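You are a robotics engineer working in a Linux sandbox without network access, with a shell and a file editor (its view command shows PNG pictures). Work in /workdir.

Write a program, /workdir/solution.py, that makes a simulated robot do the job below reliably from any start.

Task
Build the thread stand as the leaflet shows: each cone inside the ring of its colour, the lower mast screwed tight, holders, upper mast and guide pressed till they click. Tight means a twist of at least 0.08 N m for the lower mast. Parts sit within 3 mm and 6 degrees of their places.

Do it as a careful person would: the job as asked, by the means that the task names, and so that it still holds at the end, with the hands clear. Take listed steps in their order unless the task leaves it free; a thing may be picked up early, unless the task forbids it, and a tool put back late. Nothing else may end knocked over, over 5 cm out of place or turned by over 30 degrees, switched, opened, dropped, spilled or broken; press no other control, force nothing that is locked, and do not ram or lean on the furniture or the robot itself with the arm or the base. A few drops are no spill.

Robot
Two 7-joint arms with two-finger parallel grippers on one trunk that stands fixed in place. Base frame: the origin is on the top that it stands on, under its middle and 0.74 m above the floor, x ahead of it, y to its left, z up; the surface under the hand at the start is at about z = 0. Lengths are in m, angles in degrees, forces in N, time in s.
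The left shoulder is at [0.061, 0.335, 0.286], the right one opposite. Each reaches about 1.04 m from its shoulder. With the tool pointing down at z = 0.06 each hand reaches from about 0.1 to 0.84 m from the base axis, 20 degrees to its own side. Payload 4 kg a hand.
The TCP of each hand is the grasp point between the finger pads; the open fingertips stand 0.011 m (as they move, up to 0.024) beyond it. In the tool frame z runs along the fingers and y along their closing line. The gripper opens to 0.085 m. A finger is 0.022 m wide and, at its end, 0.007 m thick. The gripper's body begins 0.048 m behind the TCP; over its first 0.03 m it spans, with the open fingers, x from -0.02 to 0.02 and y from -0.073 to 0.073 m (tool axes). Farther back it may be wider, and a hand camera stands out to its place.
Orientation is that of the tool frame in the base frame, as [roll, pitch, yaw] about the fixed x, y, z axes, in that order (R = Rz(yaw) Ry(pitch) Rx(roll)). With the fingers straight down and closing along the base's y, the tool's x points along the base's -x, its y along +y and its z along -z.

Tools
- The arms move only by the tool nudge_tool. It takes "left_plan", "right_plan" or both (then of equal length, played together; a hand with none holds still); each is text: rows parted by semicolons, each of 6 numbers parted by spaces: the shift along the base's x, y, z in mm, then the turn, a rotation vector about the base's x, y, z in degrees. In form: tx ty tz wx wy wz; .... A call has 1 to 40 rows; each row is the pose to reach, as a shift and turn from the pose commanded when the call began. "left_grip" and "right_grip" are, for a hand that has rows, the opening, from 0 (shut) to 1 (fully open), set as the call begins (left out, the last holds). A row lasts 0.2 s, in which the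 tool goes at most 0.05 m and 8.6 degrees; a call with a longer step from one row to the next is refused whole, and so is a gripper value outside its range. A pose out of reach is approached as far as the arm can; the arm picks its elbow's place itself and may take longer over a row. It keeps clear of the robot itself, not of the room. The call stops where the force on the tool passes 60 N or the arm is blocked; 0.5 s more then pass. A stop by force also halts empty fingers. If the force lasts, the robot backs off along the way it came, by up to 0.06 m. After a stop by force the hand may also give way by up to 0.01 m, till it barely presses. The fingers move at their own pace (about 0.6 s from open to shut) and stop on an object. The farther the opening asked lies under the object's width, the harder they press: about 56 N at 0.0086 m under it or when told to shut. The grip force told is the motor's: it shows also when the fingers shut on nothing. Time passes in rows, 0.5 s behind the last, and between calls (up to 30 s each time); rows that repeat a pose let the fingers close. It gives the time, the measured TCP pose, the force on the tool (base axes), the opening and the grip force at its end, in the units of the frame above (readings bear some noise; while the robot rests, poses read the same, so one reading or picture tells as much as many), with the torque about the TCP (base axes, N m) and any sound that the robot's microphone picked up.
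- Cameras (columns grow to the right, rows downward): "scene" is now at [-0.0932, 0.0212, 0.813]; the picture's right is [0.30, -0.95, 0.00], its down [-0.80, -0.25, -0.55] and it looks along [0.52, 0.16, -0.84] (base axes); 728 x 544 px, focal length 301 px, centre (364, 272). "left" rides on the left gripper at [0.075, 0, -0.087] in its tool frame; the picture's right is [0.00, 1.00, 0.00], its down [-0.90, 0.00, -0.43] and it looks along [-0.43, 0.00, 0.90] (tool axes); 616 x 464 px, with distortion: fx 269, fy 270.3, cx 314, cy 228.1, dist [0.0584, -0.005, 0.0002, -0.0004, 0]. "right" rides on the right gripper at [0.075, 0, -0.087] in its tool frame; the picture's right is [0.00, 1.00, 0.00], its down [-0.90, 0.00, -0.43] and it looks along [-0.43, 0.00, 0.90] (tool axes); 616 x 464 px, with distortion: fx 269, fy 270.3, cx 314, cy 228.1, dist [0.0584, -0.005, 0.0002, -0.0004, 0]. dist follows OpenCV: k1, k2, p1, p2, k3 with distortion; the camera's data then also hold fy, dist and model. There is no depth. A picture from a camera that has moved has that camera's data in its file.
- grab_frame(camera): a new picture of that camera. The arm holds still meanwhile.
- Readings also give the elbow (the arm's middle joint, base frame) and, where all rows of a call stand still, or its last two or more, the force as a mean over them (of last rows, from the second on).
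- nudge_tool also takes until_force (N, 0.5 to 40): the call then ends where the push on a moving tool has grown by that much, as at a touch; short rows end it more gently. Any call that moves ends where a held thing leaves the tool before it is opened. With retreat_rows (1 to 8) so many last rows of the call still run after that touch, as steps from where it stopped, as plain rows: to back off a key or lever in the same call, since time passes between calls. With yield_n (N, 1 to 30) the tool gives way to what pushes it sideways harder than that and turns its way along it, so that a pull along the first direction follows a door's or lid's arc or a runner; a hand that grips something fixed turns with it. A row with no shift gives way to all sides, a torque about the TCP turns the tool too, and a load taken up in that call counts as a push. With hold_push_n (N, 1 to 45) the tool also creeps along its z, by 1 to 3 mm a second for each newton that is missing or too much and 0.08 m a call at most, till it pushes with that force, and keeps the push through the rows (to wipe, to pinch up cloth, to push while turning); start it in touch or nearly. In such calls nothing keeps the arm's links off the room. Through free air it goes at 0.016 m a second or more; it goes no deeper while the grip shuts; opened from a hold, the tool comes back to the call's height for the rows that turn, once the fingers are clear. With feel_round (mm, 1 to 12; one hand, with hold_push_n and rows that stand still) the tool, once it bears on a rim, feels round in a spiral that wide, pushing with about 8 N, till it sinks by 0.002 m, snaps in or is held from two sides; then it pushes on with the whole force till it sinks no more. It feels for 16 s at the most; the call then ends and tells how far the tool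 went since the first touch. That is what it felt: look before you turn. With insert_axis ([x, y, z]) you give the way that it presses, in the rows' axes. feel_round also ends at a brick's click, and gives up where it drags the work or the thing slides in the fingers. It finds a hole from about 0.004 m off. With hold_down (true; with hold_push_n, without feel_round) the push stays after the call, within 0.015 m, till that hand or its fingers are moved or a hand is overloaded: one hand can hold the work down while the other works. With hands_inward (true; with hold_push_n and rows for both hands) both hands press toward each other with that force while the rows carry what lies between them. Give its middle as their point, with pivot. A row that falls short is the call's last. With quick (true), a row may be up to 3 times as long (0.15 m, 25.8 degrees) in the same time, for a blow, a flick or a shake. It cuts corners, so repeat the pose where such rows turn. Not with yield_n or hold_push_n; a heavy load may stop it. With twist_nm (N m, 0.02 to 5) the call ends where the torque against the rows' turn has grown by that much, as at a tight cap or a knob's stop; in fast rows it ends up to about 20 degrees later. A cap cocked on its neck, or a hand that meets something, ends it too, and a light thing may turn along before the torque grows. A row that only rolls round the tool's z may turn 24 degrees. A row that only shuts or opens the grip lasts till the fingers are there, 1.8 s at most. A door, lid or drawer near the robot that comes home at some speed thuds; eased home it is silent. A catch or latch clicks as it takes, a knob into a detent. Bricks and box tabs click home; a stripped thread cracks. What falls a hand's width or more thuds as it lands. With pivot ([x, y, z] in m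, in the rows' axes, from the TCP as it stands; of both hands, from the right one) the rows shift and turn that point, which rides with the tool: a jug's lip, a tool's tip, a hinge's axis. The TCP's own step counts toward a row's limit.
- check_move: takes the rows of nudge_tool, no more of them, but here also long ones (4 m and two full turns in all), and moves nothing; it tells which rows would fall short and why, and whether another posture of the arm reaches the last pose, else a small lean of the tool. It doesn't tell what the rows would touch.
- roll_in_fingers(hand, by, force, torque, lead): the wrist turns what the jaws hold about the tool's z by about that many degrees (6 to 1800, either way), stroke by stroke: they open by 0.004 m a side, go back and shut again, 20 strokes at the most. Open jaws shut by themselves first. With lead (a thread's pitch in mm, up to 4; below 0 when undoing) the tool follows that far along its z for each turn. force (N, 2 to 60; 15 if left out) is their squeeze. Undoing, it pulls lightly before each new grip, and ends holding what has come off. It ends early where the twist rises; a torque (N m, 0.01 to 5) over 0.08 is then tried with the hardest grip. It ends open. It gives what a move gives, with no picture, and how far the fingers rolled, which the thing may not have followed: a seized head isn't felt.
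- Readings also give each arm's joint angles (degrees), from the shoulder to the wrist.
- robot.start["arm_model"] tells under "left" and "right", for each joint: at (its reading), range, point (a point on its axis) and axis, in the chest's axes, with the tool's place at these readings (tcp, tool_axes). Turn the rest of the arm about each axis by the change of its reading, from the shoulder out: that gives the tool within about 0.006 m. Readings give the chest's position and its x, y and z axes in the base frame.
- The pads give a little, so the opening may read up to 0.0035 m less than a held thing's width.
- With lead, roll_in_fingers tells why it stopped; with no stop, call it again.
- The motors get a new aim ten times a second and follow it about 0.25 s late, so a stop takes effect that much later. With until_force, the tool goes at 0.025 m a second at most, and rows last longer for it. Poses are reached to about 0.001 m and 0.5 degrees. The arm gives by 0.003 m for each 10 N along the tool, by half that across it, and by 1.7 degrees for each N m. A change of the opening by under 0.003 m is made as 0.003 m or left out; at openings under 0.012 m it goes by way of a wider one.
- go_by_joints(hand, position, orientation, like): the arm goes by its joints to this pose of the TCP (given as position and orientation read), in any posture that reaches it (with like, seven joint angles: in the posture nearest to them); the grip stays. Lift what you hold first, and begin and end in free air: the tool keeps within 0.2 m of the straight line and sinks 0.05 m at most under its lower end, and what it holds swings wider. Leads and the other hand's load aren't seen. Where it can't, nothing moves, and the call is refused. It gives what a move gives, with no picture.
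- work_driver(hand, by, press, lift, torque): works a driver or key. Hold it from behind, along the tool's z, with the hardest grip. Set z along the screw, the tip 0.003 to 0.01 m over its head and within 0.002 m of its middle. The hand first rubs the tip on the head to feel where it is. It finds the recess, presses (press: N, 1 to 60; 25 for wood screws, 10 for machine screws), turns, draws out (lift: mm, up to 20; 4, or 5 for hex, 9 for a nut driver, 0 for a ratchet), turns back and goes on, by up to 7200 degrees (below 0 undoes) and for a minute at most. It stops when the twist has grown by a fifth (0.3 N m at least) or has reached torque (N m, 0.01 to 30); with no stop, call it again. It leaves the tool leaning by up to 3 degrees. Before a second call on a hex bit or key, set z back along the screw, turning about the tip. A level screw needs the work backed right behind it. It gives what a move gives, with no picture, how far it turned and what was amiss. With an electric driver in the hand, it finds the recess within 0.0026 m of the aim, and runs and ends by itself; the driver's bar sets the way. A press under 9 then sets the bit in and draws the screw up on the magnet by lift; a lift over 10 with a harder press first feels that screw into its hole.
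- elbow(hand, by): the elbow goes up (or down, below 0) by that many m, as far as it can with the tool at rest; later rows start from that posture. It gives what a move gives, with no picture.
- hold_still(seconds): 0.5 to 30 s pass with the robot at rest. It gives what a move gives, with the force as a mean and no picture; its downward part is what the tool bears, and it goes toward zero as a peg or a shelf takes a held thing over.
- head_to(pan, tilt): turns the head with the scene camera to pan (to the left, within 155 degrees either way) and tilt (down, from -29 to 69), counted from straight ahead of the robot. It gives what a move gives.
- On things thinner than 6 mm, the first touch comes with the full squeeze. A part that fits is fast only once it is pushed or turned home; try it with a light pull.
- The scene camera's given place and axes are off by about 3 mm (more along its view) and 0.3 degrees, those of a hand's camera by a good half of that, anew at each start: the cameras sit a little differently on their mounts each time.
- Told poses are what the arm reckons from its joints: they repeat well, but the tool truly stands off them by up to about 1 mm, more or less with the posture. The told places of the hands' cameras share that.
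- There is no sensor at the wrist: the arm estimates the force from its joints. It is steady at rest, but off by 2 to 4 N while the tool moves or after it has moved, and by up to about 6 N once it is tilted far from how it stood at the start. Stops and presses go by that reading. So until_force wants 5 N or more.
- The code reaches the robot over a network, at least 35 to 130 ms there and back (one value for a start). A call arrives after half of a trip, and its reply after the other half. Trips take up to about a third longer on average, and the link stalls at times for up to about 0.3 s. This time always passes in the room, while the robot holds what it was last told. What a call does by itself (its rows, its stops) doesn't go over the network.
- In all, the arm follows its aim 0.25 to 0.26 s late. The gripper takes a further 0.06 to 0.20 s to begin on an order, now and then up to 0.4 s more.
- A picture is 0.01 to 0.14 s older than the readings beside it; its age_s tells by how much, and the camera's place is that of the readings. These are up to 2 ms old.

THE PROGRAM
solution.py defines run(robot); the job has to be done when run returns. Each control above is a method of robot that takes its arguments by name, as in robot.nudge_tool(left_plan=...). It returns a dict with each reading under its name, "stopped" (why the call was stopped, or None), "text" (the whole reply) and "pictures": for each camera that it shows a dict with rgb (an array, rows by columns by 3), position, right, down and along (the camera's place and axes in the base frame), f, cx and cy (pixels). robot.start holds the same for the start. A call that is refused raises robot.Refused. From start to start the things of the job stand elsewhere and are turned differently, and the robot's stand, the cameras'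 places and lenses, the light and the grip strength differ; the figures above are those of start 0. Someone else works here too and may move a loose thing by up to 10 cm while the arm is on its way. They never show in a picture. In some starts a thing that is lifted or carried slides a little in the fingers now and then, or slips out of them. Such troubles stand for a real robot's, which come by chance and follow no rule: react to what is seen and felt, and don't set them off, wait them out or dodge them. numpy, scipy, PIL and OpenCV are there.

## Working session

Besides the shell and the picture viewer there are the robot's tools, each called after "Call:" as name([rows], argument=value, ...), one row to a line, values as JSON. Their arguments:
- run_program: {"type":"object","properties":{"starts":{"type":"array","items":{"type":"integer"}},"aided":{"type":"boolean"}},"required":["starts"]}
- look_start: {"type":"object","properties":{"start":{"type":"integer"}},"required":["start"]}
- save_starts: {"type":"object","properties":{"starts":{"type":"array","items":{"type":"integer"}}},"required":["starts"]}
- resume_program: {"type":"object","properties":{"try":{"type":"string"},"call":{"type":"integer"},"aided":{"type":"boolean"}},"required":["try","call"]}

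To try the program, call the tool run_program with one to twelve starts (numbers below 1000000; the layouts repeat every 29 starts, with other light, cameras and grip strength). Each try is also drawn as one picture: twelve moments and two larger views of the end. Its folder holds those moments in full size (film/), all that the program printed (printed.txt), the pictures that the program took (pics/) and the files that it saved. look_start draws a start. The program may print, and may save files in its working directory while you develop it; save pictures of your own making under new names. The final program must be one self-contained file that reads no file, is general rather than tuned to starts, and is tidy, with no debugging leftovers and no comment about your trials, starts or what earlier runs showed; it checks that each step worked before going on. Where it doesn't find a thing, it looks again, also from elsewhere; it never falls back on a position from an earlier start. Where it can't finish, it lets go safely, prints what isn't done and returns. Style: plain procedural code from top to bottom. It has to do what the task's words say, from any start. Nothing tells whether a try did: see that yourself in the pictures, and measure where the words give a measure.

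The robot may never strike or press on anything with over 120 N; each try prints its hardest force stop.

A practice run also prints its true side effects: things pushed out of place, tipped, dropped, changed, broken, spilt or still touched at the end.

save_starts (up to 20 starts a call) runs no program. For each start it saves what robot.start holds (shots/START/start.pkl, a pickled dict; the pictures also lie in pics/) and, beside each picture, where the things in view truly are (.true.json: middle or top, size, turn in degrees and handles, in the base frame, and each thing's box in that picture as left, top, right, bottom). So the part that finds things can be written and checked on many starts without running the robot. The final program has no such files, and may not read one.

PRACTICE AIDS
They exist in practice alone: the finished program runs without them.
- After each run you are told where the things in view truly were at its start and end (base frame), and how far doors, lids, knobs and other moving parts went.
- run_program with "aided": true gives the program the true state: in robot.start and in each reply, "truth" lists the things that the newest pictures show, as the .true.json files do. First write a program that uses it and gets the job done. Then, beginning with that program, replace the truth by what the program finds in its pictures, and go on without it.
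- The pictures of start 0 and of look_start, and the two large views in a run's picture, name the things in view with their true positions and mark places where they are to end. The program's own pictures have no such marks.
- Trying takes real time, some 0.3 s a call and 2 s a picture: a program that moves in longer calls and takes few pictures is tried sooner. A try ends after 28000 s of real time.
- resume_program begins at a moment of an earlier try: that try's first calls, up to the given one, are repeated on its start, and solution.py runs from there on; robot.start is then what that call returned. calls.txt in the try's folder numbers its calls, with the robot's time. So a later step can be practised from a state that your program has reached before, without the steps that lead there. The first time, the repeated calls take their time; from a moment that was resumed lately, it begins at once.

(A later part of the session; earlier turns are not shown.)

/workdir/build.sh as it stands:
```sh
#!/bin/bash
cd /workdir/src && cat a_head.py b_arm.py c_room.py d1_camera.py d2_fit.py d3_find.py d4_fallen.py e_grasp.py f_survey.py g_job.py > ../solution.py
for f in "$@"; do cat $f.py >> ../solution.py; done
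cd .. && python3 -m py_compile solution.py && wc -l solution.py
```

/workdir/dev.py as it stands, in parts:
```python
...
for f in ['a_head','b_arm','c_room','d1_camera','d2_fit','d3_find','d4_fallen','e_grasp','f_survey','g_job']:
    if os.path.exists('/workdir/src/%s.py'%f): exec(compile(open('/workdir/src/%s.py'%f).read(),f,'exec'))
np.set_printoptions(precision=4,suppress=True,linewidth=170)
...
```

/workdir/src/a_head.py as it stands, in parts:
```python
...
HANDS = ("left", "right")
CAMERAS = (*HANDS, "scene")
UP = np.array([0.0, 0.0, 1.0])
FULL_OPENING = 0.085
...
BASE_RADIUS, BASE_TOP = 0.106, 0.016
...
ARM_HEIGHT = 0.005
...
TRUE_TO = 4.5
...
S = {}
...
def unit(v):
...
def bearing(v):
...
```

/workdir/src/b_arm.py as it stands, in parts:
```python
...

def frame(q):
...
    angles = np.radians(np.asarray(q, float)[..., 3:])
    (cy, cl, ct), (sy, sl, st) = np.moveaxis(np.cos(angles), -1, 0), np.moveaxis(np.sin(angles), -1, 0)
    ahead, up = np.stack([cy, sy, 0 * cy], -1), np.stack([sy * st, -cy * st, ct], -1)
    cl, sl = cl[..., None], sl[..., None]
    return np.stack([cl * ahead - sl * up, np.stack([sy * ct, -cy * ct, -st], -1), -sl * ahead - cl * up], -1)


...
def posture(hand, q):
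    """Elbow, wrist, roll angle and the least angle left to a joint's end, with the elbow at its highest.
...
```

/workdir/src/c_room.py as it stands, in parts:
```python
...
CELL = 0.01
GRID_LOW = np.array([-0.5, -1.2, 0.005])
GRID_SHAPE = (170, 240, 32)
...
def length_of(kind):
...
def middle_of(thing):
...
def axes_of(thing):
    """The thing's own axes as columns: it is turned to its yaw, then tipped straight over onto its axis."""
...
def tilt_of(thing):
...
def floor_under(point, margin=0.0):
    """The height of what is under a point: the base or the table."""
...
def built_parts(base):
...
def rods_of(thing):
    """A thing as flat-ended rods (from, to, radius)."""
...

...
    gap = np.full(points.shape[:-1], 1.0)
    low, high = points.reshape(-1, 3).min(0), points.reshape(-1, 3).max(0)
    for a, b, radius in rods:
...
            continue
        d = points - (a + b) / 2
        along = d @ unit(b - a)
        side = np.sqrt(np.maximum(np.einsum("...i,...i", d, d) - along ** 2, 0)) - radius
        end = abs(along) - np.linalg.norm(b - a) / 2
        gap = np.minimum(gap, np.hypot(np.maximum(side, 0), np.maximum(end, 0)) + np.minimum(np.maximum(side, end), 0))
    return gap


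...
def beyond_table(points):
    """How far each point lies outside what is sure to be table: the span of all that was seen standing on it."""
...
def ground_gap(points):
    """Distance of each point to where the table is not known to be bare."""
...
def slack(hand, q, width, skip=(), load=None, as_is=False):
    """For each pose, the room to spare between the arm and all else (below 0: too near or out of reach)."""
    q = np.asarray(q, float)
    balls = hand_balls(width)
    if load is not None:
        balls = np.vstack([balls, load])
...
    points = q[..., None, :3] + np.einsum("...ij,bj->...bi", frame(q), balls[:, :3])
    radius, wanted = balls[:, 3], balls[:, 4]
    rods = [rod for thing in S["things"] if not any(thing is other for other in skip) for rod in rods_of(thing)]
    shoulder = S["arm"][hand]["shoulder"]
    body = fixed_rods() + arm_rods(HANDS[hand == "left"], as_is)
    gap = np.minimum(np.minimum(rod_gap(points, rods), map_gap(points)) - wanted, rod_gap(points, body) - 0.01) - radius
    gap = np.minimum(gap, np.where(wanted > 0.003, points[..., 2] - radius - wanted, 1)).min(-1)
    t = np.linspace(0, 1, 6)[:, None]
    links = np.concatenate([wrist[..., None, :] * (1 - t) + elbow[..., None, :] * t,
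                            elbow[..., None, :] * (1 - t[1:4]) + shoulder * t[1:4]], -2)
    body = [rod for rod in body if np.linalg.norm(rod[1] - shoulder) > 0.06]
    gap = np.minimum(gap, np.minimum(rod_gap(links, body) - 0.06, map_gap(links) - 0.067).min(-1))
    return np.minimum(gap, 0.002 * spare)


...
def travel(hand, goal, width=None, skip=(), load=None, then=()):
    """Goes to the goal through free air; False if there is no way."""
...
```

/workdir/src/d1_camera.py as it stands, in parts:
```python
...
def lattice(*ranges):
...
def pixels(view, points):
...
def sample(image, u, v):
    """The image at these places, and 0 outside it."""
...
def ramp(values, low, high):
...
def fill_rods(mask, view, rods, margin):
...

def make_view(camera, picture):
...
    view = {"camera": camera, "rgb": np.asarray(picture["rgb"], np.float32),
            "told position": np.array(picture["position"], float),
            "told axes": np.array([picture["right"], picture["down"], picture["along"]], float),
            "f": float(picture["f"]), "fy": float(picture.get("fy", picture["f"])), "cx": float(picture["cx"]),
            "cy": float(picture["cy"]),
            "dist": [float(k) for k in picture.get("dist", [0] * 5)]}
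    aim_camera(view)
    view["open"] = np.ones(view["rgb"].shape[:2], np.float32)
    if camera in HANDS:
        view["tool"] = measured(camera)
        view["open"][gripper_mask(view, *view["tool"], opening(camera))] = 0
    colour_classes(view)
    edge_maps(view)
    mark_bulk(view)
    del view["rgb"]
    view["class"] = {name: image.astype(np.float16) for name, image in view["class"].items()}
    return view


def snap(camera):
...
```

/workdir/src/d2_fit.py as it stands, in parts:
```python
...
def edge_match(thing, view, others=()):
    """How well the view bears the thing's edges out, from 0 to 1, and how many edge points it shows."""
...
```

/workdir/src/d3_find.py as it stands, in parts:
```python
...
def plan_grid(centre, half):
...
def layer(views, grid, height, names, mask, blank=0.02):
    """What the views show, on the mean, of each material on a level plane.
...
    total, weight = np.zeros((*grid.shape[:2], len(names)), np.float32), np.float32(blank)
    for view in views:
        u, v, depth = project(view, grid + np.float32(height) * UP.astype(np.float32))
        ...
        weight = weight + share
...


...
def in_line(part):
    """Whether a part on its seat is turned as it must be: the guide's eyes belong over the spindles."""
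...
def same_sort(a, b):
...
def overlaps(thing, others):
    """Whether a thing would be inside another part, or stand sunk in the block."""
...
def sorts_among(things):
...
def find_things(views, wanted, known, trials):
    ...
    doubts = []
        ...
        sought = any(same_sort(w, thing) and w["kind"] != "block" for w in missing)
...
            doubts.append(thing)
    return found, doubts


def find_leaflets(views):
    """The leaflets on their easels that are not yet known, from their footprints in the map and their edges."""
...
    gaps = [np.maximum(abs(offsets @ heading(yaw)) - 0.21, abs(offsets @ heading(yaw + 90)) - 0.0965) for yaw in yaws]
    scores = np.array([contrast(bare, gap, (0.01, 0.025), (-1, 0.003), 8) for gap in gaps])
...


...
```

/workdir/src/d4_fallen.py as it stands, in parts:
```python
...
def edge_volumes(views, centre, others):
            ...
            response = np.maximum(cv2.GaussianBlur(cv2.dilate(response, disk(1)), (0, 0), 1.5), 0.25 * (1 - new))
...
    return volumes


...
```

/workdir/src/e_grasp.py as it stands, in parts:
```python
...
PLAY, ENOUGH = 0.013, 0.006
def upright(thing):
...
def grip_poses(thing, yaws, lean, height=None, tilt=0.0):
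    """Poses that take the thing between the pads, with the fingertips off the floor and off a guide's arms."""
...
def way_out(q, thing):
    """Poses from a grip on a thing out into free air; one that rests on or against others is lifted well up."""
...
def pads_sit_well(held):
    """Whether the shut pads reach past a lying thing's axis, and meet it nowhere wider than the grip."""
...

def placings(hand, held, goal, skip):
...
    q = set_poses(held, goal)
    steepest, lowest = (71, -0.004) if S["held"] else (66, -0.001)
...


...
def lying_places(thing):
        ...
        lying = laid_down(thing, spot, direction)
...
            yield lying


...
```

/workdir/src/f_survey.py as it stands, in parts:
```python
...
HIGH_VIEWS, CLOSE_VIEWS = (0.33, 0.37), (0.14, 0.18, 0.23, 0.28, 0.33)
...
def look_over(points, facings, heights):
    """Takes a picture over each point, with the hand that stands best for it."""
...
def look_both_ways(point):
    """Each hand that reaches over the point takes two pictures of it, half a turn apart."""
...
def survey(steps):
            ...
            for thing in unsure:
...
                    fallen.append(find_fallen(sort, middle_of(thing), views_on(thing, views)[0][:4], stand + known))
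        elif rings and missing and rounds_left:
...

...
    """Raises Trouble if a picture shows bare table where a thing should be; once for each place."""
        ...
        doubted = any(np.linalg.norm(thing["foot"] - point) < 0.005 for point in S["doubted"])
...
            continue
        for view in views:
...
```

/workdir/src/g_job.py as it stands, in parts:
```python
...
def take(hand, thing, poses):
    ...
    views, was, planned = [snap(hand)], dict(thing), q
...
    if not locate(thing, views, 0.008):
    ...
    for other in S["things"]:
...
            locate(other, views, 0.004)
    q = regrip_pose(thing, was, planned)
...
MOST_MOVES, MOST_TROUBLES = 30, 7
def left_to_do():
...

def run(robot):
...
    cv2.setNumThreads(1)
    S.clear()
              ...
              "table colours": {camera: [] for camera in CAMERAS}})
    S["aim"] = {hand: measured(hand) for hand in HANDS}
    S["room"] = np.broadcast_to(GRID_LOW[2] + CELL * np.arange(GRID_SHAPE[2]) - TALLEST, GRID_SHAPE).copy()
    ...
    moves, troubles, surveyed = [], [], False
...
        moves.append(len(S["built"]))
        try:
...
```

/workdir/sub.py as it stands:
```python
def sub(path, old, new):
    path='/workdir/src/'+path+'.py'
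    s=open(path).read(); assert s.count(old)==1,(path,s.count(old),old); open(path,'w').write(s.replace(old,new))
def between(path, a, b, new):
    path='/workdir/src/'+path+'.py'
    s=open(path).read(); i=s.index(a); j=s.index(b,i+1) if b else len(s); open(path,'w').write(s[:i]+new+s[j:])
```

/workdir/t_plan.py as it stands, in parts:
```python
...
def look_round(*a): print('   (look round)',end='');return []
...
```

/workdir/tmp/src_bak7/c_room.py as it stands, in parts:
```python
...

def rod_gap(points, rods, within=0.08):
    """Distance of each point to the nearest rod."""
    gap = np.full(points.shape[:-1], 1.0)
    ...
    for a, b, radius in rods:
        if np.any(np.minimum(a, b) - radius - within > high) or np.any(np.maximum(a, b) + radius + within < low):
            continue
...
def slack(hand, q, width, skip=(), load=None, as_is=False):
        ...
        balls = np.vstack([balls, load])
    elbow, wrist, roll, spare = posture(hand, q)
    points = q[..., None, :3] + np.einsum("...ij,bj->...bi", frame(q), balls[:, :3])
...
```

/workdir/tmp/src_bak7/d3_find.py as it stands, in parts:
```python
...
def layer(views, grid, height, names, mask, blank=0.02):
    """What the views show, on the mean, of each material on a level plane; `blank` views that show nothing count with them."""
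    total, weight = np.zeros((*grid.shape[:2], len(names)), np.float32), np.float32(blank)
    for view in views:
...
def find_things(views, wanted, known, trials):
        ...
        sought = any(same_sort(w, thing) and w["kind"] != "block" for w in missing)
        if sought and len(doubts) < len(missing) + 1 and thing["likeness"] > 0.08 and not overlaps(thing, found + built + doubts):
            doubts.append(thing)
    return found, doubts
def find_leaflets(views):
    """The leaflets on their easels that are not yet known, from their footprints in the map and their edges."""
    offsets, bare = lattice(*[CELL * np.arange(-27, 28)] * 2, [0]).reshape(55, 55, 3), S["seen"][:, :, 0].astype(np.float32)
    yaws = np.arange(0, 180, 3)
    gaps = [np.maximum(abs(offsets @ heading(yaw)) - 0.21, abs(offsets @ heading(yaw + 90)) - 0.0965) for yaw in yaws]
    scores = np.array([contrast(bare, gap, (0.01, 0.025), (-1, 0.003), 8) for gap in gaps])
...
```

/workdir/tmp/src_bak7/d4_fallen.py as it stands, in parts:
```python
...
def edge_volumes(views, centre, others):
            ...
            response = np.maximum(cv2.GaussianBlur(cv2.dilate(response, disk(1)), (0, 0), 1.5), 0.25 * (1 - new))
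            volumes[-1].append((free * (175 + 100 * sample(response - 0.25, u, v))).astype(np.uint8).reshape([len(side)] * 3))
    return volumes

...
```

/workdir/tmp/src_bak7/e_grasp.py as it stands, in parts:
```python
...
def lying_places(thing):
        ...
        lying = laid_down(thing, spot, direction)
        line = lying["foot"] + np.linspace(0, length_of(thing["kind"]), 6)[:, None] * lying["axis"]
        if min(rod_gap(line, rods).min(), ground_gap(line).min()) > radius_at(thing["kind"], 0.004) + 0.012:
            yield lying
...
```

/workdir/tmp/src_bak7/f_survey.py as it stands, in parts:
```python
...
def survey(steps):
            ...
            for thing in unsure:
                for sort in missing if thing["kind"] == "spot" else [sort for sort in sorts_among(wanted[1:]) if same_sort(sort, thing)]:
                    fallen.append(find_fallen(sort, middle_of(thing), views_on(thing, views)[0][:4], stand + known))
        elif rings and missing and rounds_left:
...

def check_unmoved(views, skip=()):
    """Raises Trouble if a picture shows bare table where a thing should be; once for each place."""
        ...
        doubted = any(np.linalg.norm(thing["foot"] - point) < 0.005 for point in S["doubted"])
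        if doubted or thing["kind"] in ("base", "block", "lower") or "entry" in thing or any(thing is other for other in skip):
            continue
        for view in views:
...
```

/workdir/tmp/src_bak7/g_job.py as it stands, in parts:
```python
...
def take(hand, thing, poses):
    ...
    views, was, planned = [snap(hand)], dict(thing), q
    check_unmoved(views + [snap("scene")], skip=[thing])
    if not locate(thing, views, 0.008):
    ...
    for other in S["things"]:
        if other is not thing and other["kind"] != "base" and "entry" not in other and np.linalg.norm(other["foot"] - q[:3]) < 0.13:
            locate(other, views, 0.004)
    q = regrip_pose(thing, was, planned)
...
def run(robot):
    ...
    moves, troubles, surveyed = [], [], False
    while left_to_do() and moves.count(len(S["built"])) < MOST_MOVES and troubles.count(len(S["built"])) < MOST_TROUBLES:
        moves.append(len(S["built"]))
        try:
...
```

```bash
cd /workdir && diff -rq src tmp/src_bak7; cat > q.py <<'E'
from sub import *
sub('d3_find','''        if sought and len(doubts) < len(missing) + 1 and thing["likeness"] > 0.08 and not overlaps(thing, found + built + doubts):
''','''        if (sought and len(doubts) <= len(missing) and thing["likeness"] > 0.08
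                and not overlaps(thing, found + built + doubts)):
''')
sub('d3_find','''    offsets, bare = lattice(*[CELL * np.arange(-27, 28)] * 2, [0]).reshape(55, 55, 3), S["seen"][:, :, 0].astype(np.float32)
    yaws = np.arange(0, 180, 3)
''','''    offsets = lattice(*[CELL * np.arange(-27, 28)] * 2, [0]).reshape(55, 55, 3)
    bare, yaws = S["seen"][:, :, 0].astype(np.float32), np.arange(0, 180, 3)
''')
sub('d3_find','''    """What the views show, on the mean, of each material on a level plane; `blank` views that show nothing count with them."""
''','''    """What the views show, on the mean, of each material on a level plane.
    So many `blank` views that show nothing count with them."""
''')
sub('d4_fallen','''            volumes[-1].append((free * (175 + 100 * sample(response - 0.25, u, v))).astype(np.uint8).reshape([len(side)] * 3))
''','''            strength = free * (175 + 100 * sample(response - 0.25, u, v))
            volumes[-1].append(strength.astype(np.uint8).reshape([len(side)] * 3))
''')
sub('f_survey','''                for sort in missing if thing["kind"] == "spot" else [sort for sort in sorts_among(wanted[1:]) if same_sort(sort, thing)]:
''','''                own_sort = [sort for sort in sorts_among(wanted[1:]) if same_sort(sort, thing)]
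                for sort in missing if thing["kind"] == "spot" else own_sort:
''')
sub('f_survey','''        if doubted or thing["kind"] in ("base", "block", "lower") or "entry" in thing or any(thing is other for other in skip):
''','''        if doubted or thing is but or thing["kind"] in ("base", "block", "lower") or "entry" in thing:
''')
sub('f_survey','def check_unmoved(views, skip=()):','def check_unmoved(views, but):')
sub('g_job','check_unmoved(views + [snap("scene")], skip=[thing])','check_unmoved(views + [snap("scene")], but=thing)')
sub('g_job','''        if other is not thing and other["kind"] != "base" and "entry" not in other and np.linalg.norm(other["foot"] - q[:3]) < 0.13:
''','''        loose = other is not thing and other["kind"] != "base" and "entry" not in other
        if loose and np.linalg.norm(other["foot"] - q[:3]) < 0.13:
''')
sub('g_job','''    while left_to_do() and moves.count(len(S["built"])) < MOST_MOVES and troubles.count(len(S["built"])) < MOST_TROUBLES:
''','''    while (left_to_do() and moves.count(len(S["built"])) < MOST_MOVES
           and troubles.count(len(S["built"])) < MOST_TROUBLES):
''')
sub('c_room','def rod_gap(points, rods, within=0.08):\n    """Distance of each point to the nearest rod."""','def rod_gap(points, rods, near=0.08):\n    """Distance of each point to the nearest rod, of those that come this near to the points."""')
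sub('c_room','radius - within > high) or np.any(np.maximum(a, b) + radius + within < low)','radius - near > high) or np.any(np.maximum(a, b) + radius + near < low)')
sub('c_room','elbow, wrist, roll, spare = posture(hand, q)','elbow, wrist, _, spare = posture(hand, q)')
sub('e_grasp','''        line = lying["foot"] + np.linspace(0, length_of(thing["kind"]), 6)[:, None] * lying["axis"]
        if min(rod_gap(line, rods).min(), ground_gap(line).min())''','''        spine = lying["foot"] + np.linspace(0, length_of(thing["kind"]), 6)[:, None] * lying["axis"]
        if min(rod_gap(spine, rods).min(), ground_gap(spine).min())''')
sub('b_arm','def frame(q):\n','def frame(q):\n    """The tool\'s axes at a pose, as columns."""\n')
sub('d1_camera','def make_view(camera, picture):\n','def make_view(camera, picture):\n    """A picture with its camera\'s data and the maps of colours and edges made from it."""\n')
sub('e_grasp','def placings(hand, held, goal, skip):\n','def placings(hand, held, goal, skip):\n    """The poses that bring the held thing to the goal and leave room, the best first, and what each is worth."""\n')
sub('g_job','def run(robot):\n','def run(robot):\n    """Takes stock, then makes one move after another; after a mishap it frees the hands and takes stock anew."""\n')
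import glob
for f in ['b_arm','c_room','d1_camera','d2_fit','d3_find','d4_fallen','e_grasp','f_survey','g_job']:
    s=open('src/%s.py'%f).read();open('src/%s.py'%f,'w').write('\n\n'+s.strip('\n')+'\n')
s=open('src/a_head.py').read();open('src/a_head.py','w').write(s.strip('\n')+'\n')
E
python3 q.py && grep -n "check_unmoved" src/*.py && python3 wrap.py write && ./build.sh && diff <(cat tmp/src_bak7/[a-g]*_*.py | grep -v '^$' ) <(cat src/[a-g]*_*.py | grep -v '^$') | grep '^>' | cut -c2- | head -170
```

```text
src/f_survey.py:172:def check_unmoved(views, but):
src/g_job.py:65:    check_unmoved(views + [snap("scene")], but=thing)
2295 solution.py
     "lower": [(0.012, 0.0), (0.012, 0.0156), (0.0075, 0.0156), (0.0075, 0.0845), (0.004, 0.0845), (0.004, 0.0972),
               (0.0025, 0.0987)],
     """The tool's axes at a pose, as columns."""
     return np.array([*p, bearing(axes[:, 1]) + 90,
                      *np.degrees([np.arctan2(-axes[2, 0], -axes[2, 2]), -np.arcsin(axes[2, 1])])])
     return {**sort_of(kind, k), "foot": foot + (height - BASE_TOP) * UP, "axis": UP, "yaw": base["yaw"],
             "entry": entry, "place": k}
     under = [part
              for part in S["things"] if "entry" in part and np.linalg.norm((part["foot"] - seat["foot"])[:2]) < 0.01]
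 def rod_gap(points, rods, near=0.08):
     """Distance of each point to the nearest rod, of those that come this near to the points."""
         if np.any(np.minimum(a, b) - radius - near > high) or np.any(np.maximum(a, b) + radius + near < low):
             gap = np.minimum(gap, np.hypot(np.maximum(out, 0), np.maximum(along - half, 0))
                              + np.minimum(np.maximum(out, along - half), 0))
     elbow, wrist, _, spare = posture(hand, q)
                np.r_[middle, height, start[3], start[4:] * rng.integers(2)],
                np.r_[middle, height, end[3], end[4:] * rng.integers(2)],
             reply = command("go_by_joints", hand, position=goal[:3].tolist(),
                             like=[float(arm["swing sign"] * swing), -5, 0, 105, 0, 80, 0],
     inner = [(half + 0.001, tip - 0.038), (half + 0.015, tip - 0.035), (half + 0.018, tip - 0.044), (0.024, -0.085),
              (0.007, -0.085)]
     outer = [(half + 0.010, tip - 0.042), (half + 0.029, tip - 0.040), (0.064 + 0.16 * width, -0.061 - 0.2 * width),
              (0.03, -0.085)]
     warm, sallow, light, shown = sample(np.dstack([warm, sallow, rgb.max(-1), view["open"]]),
                                         *project(view, plan)[:2]).T
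     counts = ndimage.gaussian_filter(np.histogram2d(warm[likely] - usual[0], sallow[likely] - usual[1],
                                                     [steps, steps])[0], 1.5)
         "red": ramp(warm, 0.15, 0.35) * ramp(sallow, 0.02, -0.08),
                      "blue": ramp(sallow, -0.38, -0.5) * ramp(leafy, -0.3, -0.38),
         "wood": ramp(warm + 0.4 * sallow, 0.05, 0.11) * ramp(warm, 0.3, 0.22) * ramp(sallow, -0.08, -0.02)
                      * ramp(sallow, 0.3, 0.2)}
     """A picture with its camera's data and the maps of colours and edges made from it."""
     view = {"camera": camera, "rgb": np.asarray(picture["rgb"], np.float32),
             "told position": np.array(picture["position"], float),
             "f": float(picture["f"]), "fy": float(picture.get("fy", picture["f"])), "cx": float(picture["cx"]),
             "cy": float(picture["cy"]),
     a, b, c, d, e, f = (np.array([side * half, *corner]) for corner in (front, top, (-front[0], 0.002))
                         for side in (-1, 1))
         edges = [line(corners[k - 1] + h * UP, corners[k] + h * UP, pitch) for k in range(4)
                  for h in (0, BLOCK_SIZE[2])]
         edges += [line(0.014 * out + ARM_HEIGHT * UP + side * beside,
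                        0.053 * out + ARM_HEIGHT * UP + side * beside, 2 * pitch)
     points, directions = own_edges(thing["kind"], eye, max(0.001, 1.6 * np.linalg.norm(eye) / view["f"]),
                                    abs(axes[2, 2]) < 0.7)
         sight = points[shown, None] + np.r_[0.005:0.03:0.003,
                                             0.03:0.2:0.005][:, None] * unit(view["position"] - points[shown])[:, None]
     return np.stack(np.meshgrid(np.float32(centre[0]) + steps, np.float32(centre[1]) + steps, [np.float32(0)],
                                 indexing="ij"), -1)[:, :, 0]
     """What the views show, on the mean, of each material on a level plane.
     So many `blank` views that show nothing count with them."""
     colours, gap = layer(views, grid, BASE_TOP, ("warm", "sallow"),
                          "open"), np.linalg.norm(plan_grid((0, 0), 0.0525)[1:, 1:], axis=-1)
             errors.append(weights
                           * ((pixels(view, moved["foot"] + off + points @ axes_of(moved).T) - found) * normals).sum(1))
         local = np.vstack([0.45 * radius_at(kind, h) * heading(np.arange(0, 360, 60) + 3000 * h) + h * UP
                            for h in heights])
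     worth = [sample(view[mask], *pixels(view, probes).T).mean() ** 2 / np.linalg.norm(view["position"] - middle) ** 2
              for view in views]
     kind, others = seat["kind"], [part for part in built_parts(S["base"])
                                   if (part["kind"], part["place"]) != (seat["kind"], k)]
             trials.append(slide(shifted(part, np.r_[height * UP, turn * UP]), views, freedoms_of((UP, 0.001)),
                                 lattice(np.arange(-3, 5)), others))
     return same_sort(part,
                      seat) and part["foot"][2] - seat["foot"][2] < 0.0038 and tilt_of(part) < TRUE_TO and in_line(part)
     parts, block = ([rod for other in others if (other["kind"] == "block") == which for rod in rods_of(other)]
                     for which in (False, True))
                                          or upright(thing)
                                          and rod_gap(thing["foot"][None] + 0.006 * UP, block)[0] < -0.005)
     layers = {level: layer(views, grid, level, MATERIALS, "plain")
               for level in {level for _, levels in LOOKS.values() for level in levels}}
         if (sought and len(doubts) <= len(missing) and thing["likeness"] > 0.08
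                 and not overlaps(thing, found + built + doubts)):
     offsets = lattice(*[CELL * np.arange(-27, 28)] * 2, [0]).reshape(55, 55, 3)
     bare, yaws = S["seen"][:, :, 0].astype(np.float32), np.arange(0, 180, 3)
     cells = np.stack(np.meshgrid(*[np.float32(low) + CELL * np.arange(n, dtype=np.float32)
                                    for low, n in zip(GRID_LOW, GRID_SHAPE)],
     fill_rods(known, view,
               rods_of(base)[1:] + [rod for thing in things if thing is not base for rod in rods_of(thing)], 0.002)
     views = [{**view, "new": unexplained(view, S["things"]),
               "class": {"edge": ramp(np.linalg.norm(view["edges"], axis=-1), 0.4, 0.8)}}
     score = np.max([cv2.GaussianBlur(layer(views, grid, level, ["edge"], "new", 0.7)["edge"], (0, 0), 6)
                     for level in (0.01, 0.03, 0.06)], 0)
     return (leaflet_gap(middle * [1, 1, 0])[0] > 0.005 and rod_gap(middle, fixed_rods())[0] > 0.012
             and beyond_table(middle)[0] < 0.15
     return np.minimum(rod_gap(points, [rod for thing in things if thing["kind"] != "block" for rod in rods_of(thing)],
                               0.01), points[..., 2])
             strength = free * (175 + 100 * sample(response - 0.25, u, v))
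             volumes[-1].append(strength.astype(np.uint8).reshape([len(side)] * 3))
     return [{**sort, "foot": centre - axis * length_of(sort["kind"]) / 2, "axis": axis, "yaw": float(yaw)}
             for axis in axes for yaw in yaws]
     freedoms = freedoms_of((x, 0.002), (y, 0.002), (z, 0.002), (x, 4), (y, 4),
                            *[(z, 6)] * (thing["kind"] in ("holder", "guide")))
     floors = [(UP, floor_under(point) + 0.0018)] + [(thing["axis"], thing["foot"] @ thing["axis"]
                                                      + 0.010)] * (thing["kind"] == "guide")
     return {"kind": thing["kind"], "foot": axes.T @ (thing["foot"] - p) * [1, 0, 1],
             "axis": unit(axes.T @ thing["axis"] * [1, 0, 1]),
         balls += [(*(held["foot"] + ARM_HEIGHT * held["axis"] + r * (np.cos(a) * held["mark"] + np.sin(a) * side)),
                    0.007)
             if (tilt
                 or height != usual) and not pads_sit_well(held) or thing["kind"] == "guide" and held["axis"][2] > -0.75:
     """The poses that bring the held thing to the goal and leave room, the best first, and what each is worth."""
         spine = lying["foot"] + np.linspace(0, length_of(thing["kind"]), 6)[:, None] * lying["axis"]
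         if min(rod_gap(spine, rods).min(), ground_gap(spine).min()) > radius_at(thing["kind"], 0.004) + 0.012:
     loose = [other for other in S["things"] if other is not thing and other["kind"] in GRIP and "entry" not in other
              and upright(other)]
                                                      [thing] + [other for other in loose if other is not part]).min()
                      < min(worth, 0.005) - 0.001]
             plans.append((min(worth, ENOUGH) - 0.001 * len(hindering) - 0.0005 * (hindering[0]["kind"] == "upper"),
                           hindering[0]))
     yaw, lean, height = (a.ravel()
                          for a in np.meshgrid(np.arange(0.0, 360, 15), [-32.0, -22, -12, -2, 8, 18, 28], heights))
             views += [snap(hand)
                       for k in np.unravel_index(pairs.argmin(), pairs.shape) if travel(hand, poses[k], FULL_OPENING)]
     stayed = not earlier or any(same_sort(thing, was) and np.linalg.norm(thing["foot"] - was["foot"]) < 0.01
                                 for was in earlier)
     return thing["likeness"] > 0.5 and (thing["kind"] == "block" or stayed and tilt_of(thing) < TRUE_TO
                                         and not floor_under(thing["foot"]))
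     views += (look_over([centre], [bearing(centre)], HIGH_VIEWS) if S["stood"]
               else look_both_ways(centre)) + look_round(centre, 0.33, 6)
         spots, doubts = ([thing for thing in things if may_be_there(thing)][:2]
                          for things in (strange_spots(views) if missing else [], doubts))
                 own_sort = [sort for sort in sorts_among(wanted[1:]) if same_sort(sort, thing)]
                 for sort in missing if thing["kind"] == "spot" else own_sort:
 def check_unmoved(views, but):
         if doubted or thing is but or thing["kind"] in ("base", "block", "lower") or "entry" in thing:
         return grip_poses(thing,
                           [yaws[abs(yaws - q[3]).argmin()] if thing["kind"] in ("holder", "guide") else q[3]], q[4])[0]
     if edge_match(slid, view)[0] > max(edge_match(expected, view)[0] + 0.15,
                                        0.3) and expected["foot"][2] - slid["foot"][2] > 0.002:
     check_unmoved(views + [snap("scene")], but=thing)
         loose = other is not thing and other["kind"] != "base" and "entry" not in other
         if loose and np.linalg.norm(other["foot"] - q[:3]) < 0.13:
         goals += [laid_down(thing, spot, direction) for spot in free_spots(thing, 0.06)
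                   for direction in range(0, 360, 45)]
     """Takes stock, then makes one move after another; after a mishap it frees the hands and takes stock anew."""
     S.update({"robot": robot, "reading": dict(robot.start), "parked": dict.fromkeys(HANDS, False), "things": [],
               "built": [],
               "mount": {camera: np.zeros(6) for camera in CAMERAS},
               "table colours": {camera: [] for camera in CAMERAS}})
     while (left_to_do() and moves.count(len(S["built"])) < MOST_MOVES
            and troubles.count(len(S["built"])) < MOST_TROUBLES):
```

```bash
cd /workdir && cat > q.py <<'E'
from sub import *
import re
def rsub(name,old,new):
    p='src/%s.py'%name;s=open(p).read()
    pat=r'\s+'.join(re.escape(w) for w in old.split())
    m=re.findall(pat,s);assert len(m)==1,(name,len(m),old)
    open(p,'w').write(re.sub(pat,lambda _:new,s))
rsub('c_room','''under = [part for part in S["things"] if "entry" in part and np.linalg.norm((part["foot"] - seat["foot"])[:2]) < 0.01]''',
'''under = [part for part in S["things"]
             if "entry" in part and np.linalg.norm((part["foot"] - seat["foot"])[:2]) < 0.01]''')
rsub('d1_camera','''counts = ndimage.gaussian_filter(np.histogram2d(warm[likely] - usual[0], sallow[likely] - usual[1], [steps, steps])[0], 1.5)''',
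'''counts = np.histogram2d(warm[likely] - usual[0], sallow[likely] - usual[1], [steps, steps])[0]
    counts = ndimage.gaussian_filter(counts, 1.5)''')
rsub('d1_camera','''"red": ramp(warm, 0.15, 0.35) * ramp(sallow, 0.02, -0.08), "blue":''','''"red": ramp(warm, 0.15, 0.35) * ramp(sallow, 0.02, -0.08),
        "blue":''')
rsub('d1_camera','''"wood": ramp(warm + 0.4 * sallow, 0.05, 0.11) * ramp(warm, 0.3, 0.22) * ramp(sallow, -0.08, -0.02) * ramp(sallow, 0.3, 0.2)}''',
'''"wood": (ramp(warm + 0.4 * sallow, 0.05, 0.11) * ramp(warm, 0.3, 0.22)
                 * ramp(sallow, -0.08, -0.02) * ramp(sallow, 0.3, 0.2))}''')
rsub('d1_camera','''"fy": float(picture.get("fy", picture["f"])), "cx": float(picture["cx"]), "cy": float(picture["cy"]),''',
'''"fy": float(picture.get("fy", picture["f"])),
            "cx": float(picture["cx"]), "cy": float(picture["cy"]),''')
rsub('d2_fit','''sight = points[shown, None] + np.r_[0.005:0.03:0.003, 0.03:0.2:0.005][:, None] * unit(view["position"] - points[shown])[:, None]''',
'''reach = np.r_[0.005:0.03:0.003, 0.03:0.2:0.005][:, None]
        sight = points[shown, None] + reach * unit(view["position"] - points[shown])[:, None]''')
rsub('d3_find','''colours, gap = layer(views, grid, BASE_TOP, ("warm", "sallow"), "open"), np.linalg.norm(plan_grid((0, 0), 0.0525)[1:, 1:], axis=-1)''',
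'''colours = layer(views, grid, BASE_TOP, ("warm", "sallow"), "open")
    gap = np.linalg.norm(plan_grid((0, 0), 0.0525)[1:, 1:], axis=-1)''')
rsub('d3_find','''errors.append(weights * ((pixels(view, moved["foot"] + off + points @ axes_of(moved).T) - found) * normals).sum(1))''',
'''expected = pixels(view, moved["foot"] + off + points @ axes_of(moved).T)
            errors.append(weights * ((expected - found) * normals).sum(1))''')
rsub('d3_find','''kind, others = seat["kind"], [part for part in built_parts(S["base"]) if (part["kind"], part["place"]) != (seat["kind"], k)]''',
'''kind = seat["kind"]
    others = [part for part in built_parts(S["base"]) if (part["kind"], part["place"]) != (kind, k)]''')
rsub('d3_find','''return same_sort(part, seat) and part["foot"][2] - seat["foot"][2] < 0.0038 and tilt_of(part) < TRUE_TO and in_line(part)''',
'''down = part["foot"][2] - seat["foot"][2] < 0.0038
    return same_sort(part, seat) and down and tilt_of(part) < TRUE_TO and in_line(part)''')
rsub('d3_find','''return thing["kind"] != "block" and (rod_gap(middle_of(thing)[None], parts)[0] < 0.002 or upright(thing) and rod_gap(thing["foot"][None] + 0.006 * UP, block)[0] < -0.005)''',
'''sunk = upright(thing) and rod_gap(thing["foot"][None] + 0.006 * UP, block)[0] < -0.005
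    return thing["kind"] != "block" and (sunk or rod_gap(middle_of(thing)[None], parts)[0] < 0.002)''')
rsub('d3_find','''cells = np.stack(np.meshgrid(*[np.float32(low) + CELL * np.arange(n, dtype=np.float32) for low, n in zip(GRID_LOW, GRID_SHAPE)], indexing="ij"), -1)''',
'''sides = [np.float32(low) + CELL * np.arange(n, dtype=np.float32) for low, n in zip(GRID_LOW, GRID_SHAPE)]
    cells = lattice(*sides).reshape(*GRID_SHAPE, 3)''')
rsub('d4_fallen','''fill_rods(known, view, rods_of(base)[1:] + [rod for thing in things if thing is not base for rod in rods_of(thing)], 0.002)''',
'''rods = rods_of(base)[1:] + [rod for thing in things if thing is not base for rod in rods_of(thing)]
    fill_rods(known, view, rods, 0.002)''')
rsub('d4_fallen','''and beyond_table(middle)[0] < 0.15 and middle[0, 2]''','''and beyond_table(middle)[0] < 0.15 and middle[0, 2]''')
rsub('d4_fallen','''return np.minimum(rod_gap(points, [rod for thing in things if thing["kind"] != "block" for rod in rods_of(thing)], 0.01), points[..., 2])''',
'''rods = [rod for thing in things if thing["kind"] != "block" for rod in rods_of(thing)]
    return np.minimum(rod_gap(points, rods, 0.01), points[..., 2])''')
rsub('e_grasp','''floors = [(UP, floor_under(point) + 0.0018)] + [(thing["axis"], thing["foot"] @ thing["axis"] + 0.010)] * (thing["kind"] == "guide")''',
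'''floors = [(UP, floor_under(point) + 0.0018)]
    if thing["kind"] == "guide":
        floors.append((thing["axis"], thing["foot"] @ thing["axis"] + 0.010))''')
rsub('e_grasp','''balls += [(*(held["foot"] + ARM_HEIGHT * held["axis"] + r * (np.cos(a) * held["mark"] + np.sin(a) * side)), 0.007)''',
'''hub = held["foot"] + ARM_HEIGHT * held["axis"]
        balls += [(*(hub + r * (np.cos(a) * held["mark"] + np.sin(a) * side)), 0.007)''')
rsub('e_grasp','''if (tilt or height != usual) and not pads_sit_well(held) or thing["kind"] == "guide" and held["axis"][2] > -0.75:''',
'''arms_in_the_way = thing["kind"] == "guide" and held["axis"][2] > -0.75
            if arms_in_the_way or (tilt or height != usual) and not pads_sit_well(held):''')
rsub('e_grasp','''hindering = [part for part in loose if slack(hand, way_out(poses[0], thing), held["width"] + PLAY, [thing] + [other for other in loose if other is not part]).min() < min(worth, 0.005) - 0.001]''',
'''way, hindering = way_out(poses[0], thing), []
        for part in loose:
            skip = [thing] + [other for other in loose if other is not part]
            if slack(hand, way, held["width"] + PLAY, skip).min() < min(worth, 0.005) - 0.001:
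                hindering.append(part)''')
rsub('f_survey','''yaw, lean, height = (a.ravel() for a in np.meshgrid(np.arange(0.0, 360, 15), [-32.0, -22, -12, -2, 8, 18, 28], heights))''',
'''lean, yaw, height = lattice(np.arange(-32.0, 29, 10), np.arange(0.0, 360, 15), heights).T''')
rsub('f_survey','''views += [snap(hand) for k in np.unravel_index(pairs.argmin(), pairs.shape) if travel(hand, poses[k], FULL_OPENING)]''',
'''for k in np.unravel_index(pairs.argmin(), pairs.shape):
                if travel(hand, poses[k], FULL_OPENING):
                    views.append(snap(hand))''')
rsub('f_survey','''return thing["likeness"] > 0.5 and (thing["kind"] == "block" or stayed and tilt_of(thing) < TRUE_TO and not floor_under(thing["foot"]))''',
'''stands = tilt_of(thing) < TRUE_TO and not floor_under(thing["foot"])
    return thing["likeness"] > 0.5 and (thing["kind"] == "block" or stayed and stands)''')
rsub('f_survey','''views += (look_over([centre], [bearing(centre)], HIGH_VIEWS) if S["stood"] else look_both_ways(centre)) + look_round(centre, 0.33, 6)''',
'''views += look_over([centre], [bearing(centre)], HIGH_VIEWS) if S["stood"] else look_both_ways(centre)
    views += look_round(centre, 0.33, 6)''')
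rsub('g_job','''return grip_poses(thing, [yaws[abs(yaws - q[3]).argmin()] if thing["kind"] in ("holder", "guide") else q[3]], q[4])[0]''',
'''yaw = yaws[abs(yaws - q[3]).argmin()] if thing["kind"] in ("holder", "guide") else q[3]
        return grip_poses(thing, [yaw], q[4])[0]''')
rsub('g_job','''if edge_match(slid, view)[0] > max(edge_match(expected, view)[0] + 0.15, 0.3) and expected["foot"][2] - slid["foot"][2] > 0.002:''',
'''better = edge_match(slid, view)[0] > max(edge_match(expected, view)[0] + 0.15, 0.3)
    if better and expected["foot"][2] - slid["foot"][2] > 0.002:''')
between('g_job','    S.update({"robot"','    S["aim"] = {hand','''    S.update({name: [] for name in ("things", "built", "unclicked", "shunned", "doubted", "leaflets", "stood")})
    S.update(robot=robot, reading=dict(robot.start), parked=dict.fromkeys(HANDS, False), held=None, sounds="")
    S["mount"] = {camera: np.zeros(6) for camera in CAMERAS}
    S["table colours"] = {camera: [] for camera in CAMERAS}
''')
E
python3 q.py && python3 wrap.py && ./build.sh dev_log && awk 'length>120' src/[a-g]*_*.py | grep -v "^_\|log(" | head -3; python3 t_plan.py 2 6 27
```

```text
2363 solution.py
    _D['carry']=('entry' in goal) and kind in DROP_KINDS and len(S['built']) not in _D['dropped'] and _D['rng'].random()<0.75
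    _D.setdefault('truths',[]).append((_T['pics'],[x for x in _T['truth'] if 'size' in x],S['reading'].get(camera+'_gripper_width')))
    allt=[x for _,l,_ in _D['truths'][k:] for x in l if any(n in x['name'] for n in _NAMES.values()) and 'base' not in x['name'] and 'block' not in x['name']]
2 lower_ r +30t-8>+28 6/6 5s; lower~ l -35t-8>+57 6/7
6 lower_ r -20t-15>-18 5/7 7s; lower~ l +35>-57 7/7; cup~ r +30>+30 7/7; cone~ r +40>+40 7/7
27 upper~ r +40>+40 6/7 7s; lower~ r +35>-53 6/6; cup~ r +30>+30 7/7
```

Call:
run_program(starts=[30,36,40,49,50])

```text
start 30: the program ran to its end; ended at 1082 s after 526 calls; force stops 0; side effects: none; picture: runs/030_start30/film.png
truly, at the start (base frame, m): thread stand base middle [0.401, 0.105, 0.034], turned 179.0 degrees; cone cup middle [0.675, 0.251, 0.006], turned -87.0 degrees; red thread cone middle [0.093, 0.056, 0.05], turned -152.0 degrees; cone cup middle [0.579, 0.113, 0.006], turned -39.0 degrees; blue thread cone middle [0.202, 0.263, 0.05], turned -84.0 degrees; cone cup middle [0.485, 0.274, 0.006], turned -95.0 degrees; yellow thread cone middle [0.096, 0.206, 0.05], turned 129.0 degrees; cone holder middle [0.794, 0.051, 0.02], turned -30.0 degrees; cone holder middle [0.726, 0.104, 0.02], turned 85.0 degrees; cone holder middle [0.661, 0.034, 0.02], turned 102.0 degrees; lower mast middle [0.401, -0.033, 0.01], turned 47.0 degrees; upper mast middle [0.185, 0.061, 0.055], turned -174.0 degrees; thread guide middle [0.799, 0.276, 0.011], turned 59.0 degrees; thread stand leaflet middle [0.323, -0.177, 0.133], turned 179.0 degrees; peg block middle [0.213, 0.063, 0.011], turned -174.0 degrees
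truly, at the end (base frame, m): thread stand base middle [0.4, 0.104, 0.034], turned 179.0 degrees; cone cup middle [0.452, 0.072, 0.022], turned -147.0 degrees; red thread cone middle [0.402, 0.165, 0.07], turned -95.0 degrees; cone cup middle [0.348, 0.074, 0.022], turned -30.0 degrees; blue thread cone middle [0.347, 0.075, 0.07], turned -81.0 degrees; cone cup middle [0.401, 0.164, 0.022], turned -144.0 degrees; yellow thread cone middle [0.452, 0.072, 0.07], turned 176.0 degrees; cone holder middle [0.452, 0.073, 0.04], turned 61.0 degrees; lower mast middle [0.4, 0.104, 0.066], turned -26.0 degrees; upper mast middle [0.4, 0.104, 0.144], turned 159.0 degrees; thread guide middle [0.413, 0.096, 0.187], turned 61.0 degrees; motor middle [-0.115, -0.31, 0.018], turned 0.0 degrees; receiver middle [-0.058, -0.305, 0.009], turned 0.0 degrees
181 Trouble: the right hand was stopped on its way: stopped in row 11 (right hand): the held thing left the tool; the commanded pose is now the measured one
861 Trouble: the cone is not between the fingers
1082 The stand is built.

start 36: the program ran to its end; ended at 903 s after 415 calls; force stops 0; side effects: none; picture: runs/030_start36/film.png
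truly, at the start (base frame, m): thread stand base middle [0.282, -0.036, 0.034], turned 84.0 degrees; cone cup middle [0.175, 0.14, 0.006], turned -82.0 degrees; red thread cone middle [0.309, -0.215, 0.05], turned 18.0 degrees; cone cup middle [0.321, 0.243, 0.006], turned 125.0 degrees; blue thread cone middle [0.178, -0.234, 0.05], turned 71.0 degrees; cone cup middle [0.311, 0.141, 0.006], turned 145.0 degrees; yellow thread cone middle [0.192, -0.35, 0.05], turned -5.0 degrees; cone holder middle [0.212, 0.354, 0.02], turned -5.0 degrees; cone holder middle [0.05, 0.174, 0.02], turned -171.0 degrees; cone holder middle [0.403, 0.21, 0.02], turned 83.0 degrees; lower mast middle [0.467, 0.133, 0.01], turned -9.0 degrees; upper mast middle [0.396, -0.249, 0.055], turned -80.0 degrees; thread guide middle [0.375, 0.428, 0.011], turned -74.0 degrees; music box leaflet middle [0.586, 0.315, 0.133], turned 90.0 degrees; thread stand leaflet middle [0.587, -0.203, 0.133], turned -77.0 degrees; peg block middle [0.391, -0.222, 0.011], turned -80.0 degrees
truly, at the end (base frame, m): thread stand base middle [0.284, -0.037, 0.034], turned 84.0 degrees; cone cup middle [0.343, -0.045, 0.022], turned -138.0 degrees; red thread cone middle [0.344, -0.044, 0.07], turned 18.0 degrees; cone cup middle [0.248, -0.085, 0.022], turned 26.0 degrees; blue thread cone middle [0.259, 0.017, 0.07], turned 80.0 degrees; cone cup middle [0.26, 0.017, 0.022], turned 155.0 degrees; yellow thread cone middle [0.249, -0.086, 0.07], turned -126.0 degrees; cone holder middle [0.343, -0.044, 0.04], turned -40.0 degrees; lower mast middle [0.284, -0.037, 0.066], turned -144.0 degrees; upper mast middle [0.284, -0.037, 0.144], turned -78.0 degrees; thread guide middle [0.278, -0.023, 0.187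], turned -157.0 degrees; small yellow t-shirt middle [0.176, -0.69, 0.034], its own corners (two of the hem, then the upper outer ends) [[0.08, -0.725, 0.007], [0.17, -0.731, 0.003], [0.245, -0.761, 0.002], [0.143, -0.595, 0.002]], the middle of its top edge [0.277, -0.653, 0.01], 23% lying open
748 Trouble: the guide is no longer where it was
903 The stand is built.

start 40: the program ran to its end; ended at 750 s after 371 calls; force stops 0; side effects: none; picture: runs/030_start40/film.png
truly, at the start (base frame, m): thread stand base middle [0.302, -0.133, 0.034], turned -88.0 degrees; cone cup middle [0.127, 0.137, 0.006], turned -170.0 degrees; red thread cone middle [0.412, -0.514, 0.05], turned 29.0 degrees; cone cup middle [0.289, 0.104, 0.006], turned -137.0 degrees; blue thread cone middle [0.222, -0.29, 0.05], turned -166.0 degrees; cone cup middle [0.404, 0.05, 0.006], turned 114.0 degrees; yellow thread cone middle [0.29, -0.383, 0.05], turned 101.0 degrees; cone holder middle [0.095, -0.018, 0.02], turned -145.0 degrees; cone holder middle [0.386, 0.192, 0.02], turned 87.0 degrees; cone holder middle [0.216, 0.019, 0.02], turned -94.0 degrees; lower mast middle [0.497, -0.393, 0.01], turned 145.0 degrees; upper mast middle [0.404, -0.405, 0.055], turned -74.0 degrees; thread guide middle [0.267, 0.237, 0.011], turned 0.0 degrees; thread stand leaflet middle [0.622, -0.234, 0.133], turned -88.0 degrees; peg block middle [0.396, -0.378, 0.011], turned -74.0 degrees; music box leaflet middle [0.586, 0.215, 0.133], turned 90.0 degrees
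truly, at the end (base frame, m): thread stand base middle [0.303, -0.134, 0.034], turned -88.0 degrees; cone cup middle [0.335, -0.185, 0.022], turned -160.0 degrees; red thread cone middle [0.243, -0.136, 0.07], turned 99.0 degrees; cone cup middle [0.243, -0.135, 0.022], turned -128.0 degrees; blue thread cone middle [0.336, -0.185, 0.07], turned -146.0 degrees; cone cup middle [0.332, -0.081, 0.022], turned 74.0 degrees; yellow thread cone middle [0.331, -0.08, 0.07], turned 150.0 degrees; cone holder middle [0.243, -0.135, 0.04], turned 90.0 degrees; cone holder middle [0.331, -0.081, 0.04], turned -140.0 degrees; lower mast middle [0.303, -0.134, 0.066], turned 118.0 degrees; upper mast middle [0.303, -0.134, 0.144], turned -24.0 degrees; thread guide middle [0.311, -0.146, 0.187], turned 32.0 degrees; small yellow t-shirt middle [0.176, -0.79, 0.034], its own corners (two of the hem, then the upper outer ends) [[0.08, -0.825, 0.007], [0.17, -0.831, 0.003], [0.245, -0.861, 0.002], [0.143, -0.695, 0.002]], the middle of its top edge [0.277, -0.753, 0.01], 23% lying open
750 The stand is built.

start 49: the program ran to its end; ended at 1085 s after 482 calls; force stops 0; side effects: none; picture: runs/030_start49/film.png
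truly, at the start (base frame, m): thread stand base middle [0.4, 0.15, 0.034], turned 180.0 degrees; cone cup middle [0.583, 0.265, 0.006], turned -170.0 degrees; red thread cone middle [0.234, 0.411, 0.05], turned -81.0 degrees; cone cup middle [0.573, 0.113, 0.006], turned -134.0 degrees; blue thread cone middle [0.11, 0.014, 0.05], turned -42.0 degrees; cone cup middle [0.571, 0.015, 0.006], turned -12.0 degrees; yellow thread cone middle [0.211, -0.024, 0.05], turned 13.0 degrees; cone holder middle [0.657, 0.137, 0.02], turned -29.0 degrees; cone holder middle [0.738, 0.301, 0.02], turned 7.0 degrees; cone holder middle [0.676, 0.048, 0.02], turned 137.0 degrees; lower mast middle [0.21, 0.166, 0.017], turned -157.0 degrees; upper mast middle [0.168, 0.109, 0.055], turned -164.0 degrees; thread guide middle [0.805, 0.143, 0.011], turned -122.0 degrees; thread stand leaflet middle [0.299, -0.173, 0.133], turned 179.0 degrees; music box leaflet middle [0.765, -0.137, 0.133], turned 0.0 degrees; peg block middle [0.195, 0.116, 0.011], turned -164.0 degrees
truly, at the end (base frame, m): thread stand base middle [0.4, 0.15, 0.034], turned 180.0 degrees; cone cup middle [0.4, 0.21, 0.022], turned 139.0 degrees; red thread cone middle [0.401, 0.211, 0.07], turned 179.0 degrees; cone cup middle [0.348, 0.121, 0.022], turned -114.0 degrees; blue thread cone middle [0.349, 0.121, 0.07], turned 47.0 degrees; cone cup middle [0.452, 0.121, 0.022], turned -42.0 degrees; yellow thread cone middle [0.451, 0.121, 0.07], turned 52.0 degrees; cone holder middle [0.452, 0.12, 0.04], turned 122.0 degrees; lower mast middle [0.4, 0.15, 0.066], turned -75.0 degrees; upper mast middle [0.4, 0.15, 0.144], turned 165.0 degrees; thread guide middle [0.4, 0.165, 0.187], turned -180.0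 degrees; motor middle [-0.115, -0.31, 0.018], turned 0.0 degrees; receiver middle [-0.058, -0.305, 0.009], turned 0.0 degrees
682 Trouble: the left hand was stopped on its way: stopped in row 20 (left hand): the held thing left the tool; the commanded pose is now the measured one
902 Trouble: the guide is no longer where it was
1085 The stand is built.

start 50: the program ran to its end; ended at 756 s after 381 calls; force stops 0; side effects: none; picture: runs/030_start50/film.png
truly, at the start (base frame, m): thread stand base middle [0.4, 0.15, 0.034], turned 180.0 degrees; cone cup middle [0.736, 0.172, 0.006], turned -123.0 degrees; red thread cone middle [0.088, 0.079, 0.05], turned 133.0 degrees; cone cup middle [0.575, 0.119, 0.006], turned 12.0 degrees; blue thread cone middle [0.251, 0.339, 0.05], turned -30.0 degrees; cone cup middle [0.58, 0.379, 0.006], turned 31.0 degrees; yellow thread cone middle [0.206, 0.187, 0.05], turned 129.0 degrees; cone holder middle [0.581, 0.201, 0.02], turned 40.0 degrees; cone holder middle [0.647, 0.172, 0.02], turned -89.0 degrees; cone holder middle [0.735, 0.076, 0.02], turned -113.0 degrees; lower mast middle [0.567, 0.05, 0.01], turned 22.0 degrees; upper mast middle [0.194, 0.031, 0.055], turned 176.0 degrees; thread guide middle [0.859, 0.221, 0.011], turned 82.0 degrees; thread stand leaflet middle [0.296, -0.16, 0.133], turned -176.0 degrees; peg block middle [0.222, 0.03, 0.011], turned 176.0 degrees; new comb middle [0.405, -0.324, 0.016], turned 0.0 degrees
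truly, at the end (base frame, m): thread stand base middle [0.4, 0.15, 0.034], turned 180.0 degrees; cone cup middle [0.348, 0.12, 0.022], turned -93.0 degrees; red thread cone middle [0.4, 0.211, 0.07], turned 113.0 degrees; cone cup middle [0.452, 0.12, 0.022], turned -27.0 degrees; blue thread cone middle [0.349, 0.121, 0.07], turned -41.0 degrees; cone cup middle [0.4, 0.211, 0.022], turned -39.0 degrees; yellow thread cone middle [0.452, 0.121, 0.07], turned 69.0 degrees; cone holder middle [0.4, 0.21, 0.04], turned -130.0 degrees; cone holder middle [0.452, 0.12, 0.04], turned -117.0 degrees; lower mast middle [0.4, 0.15, 0.066], turned 19.0 degrees; upper mast middle [0.4, 0.15, 0.144], turned 156.0 degrees; thread guide middle [0.4, 0.165, 0.187], turned -180.0 degrees; motor middle [-0.115, -0.31, 0.018], turned 0.0 degrees
756 The stand is built.
```

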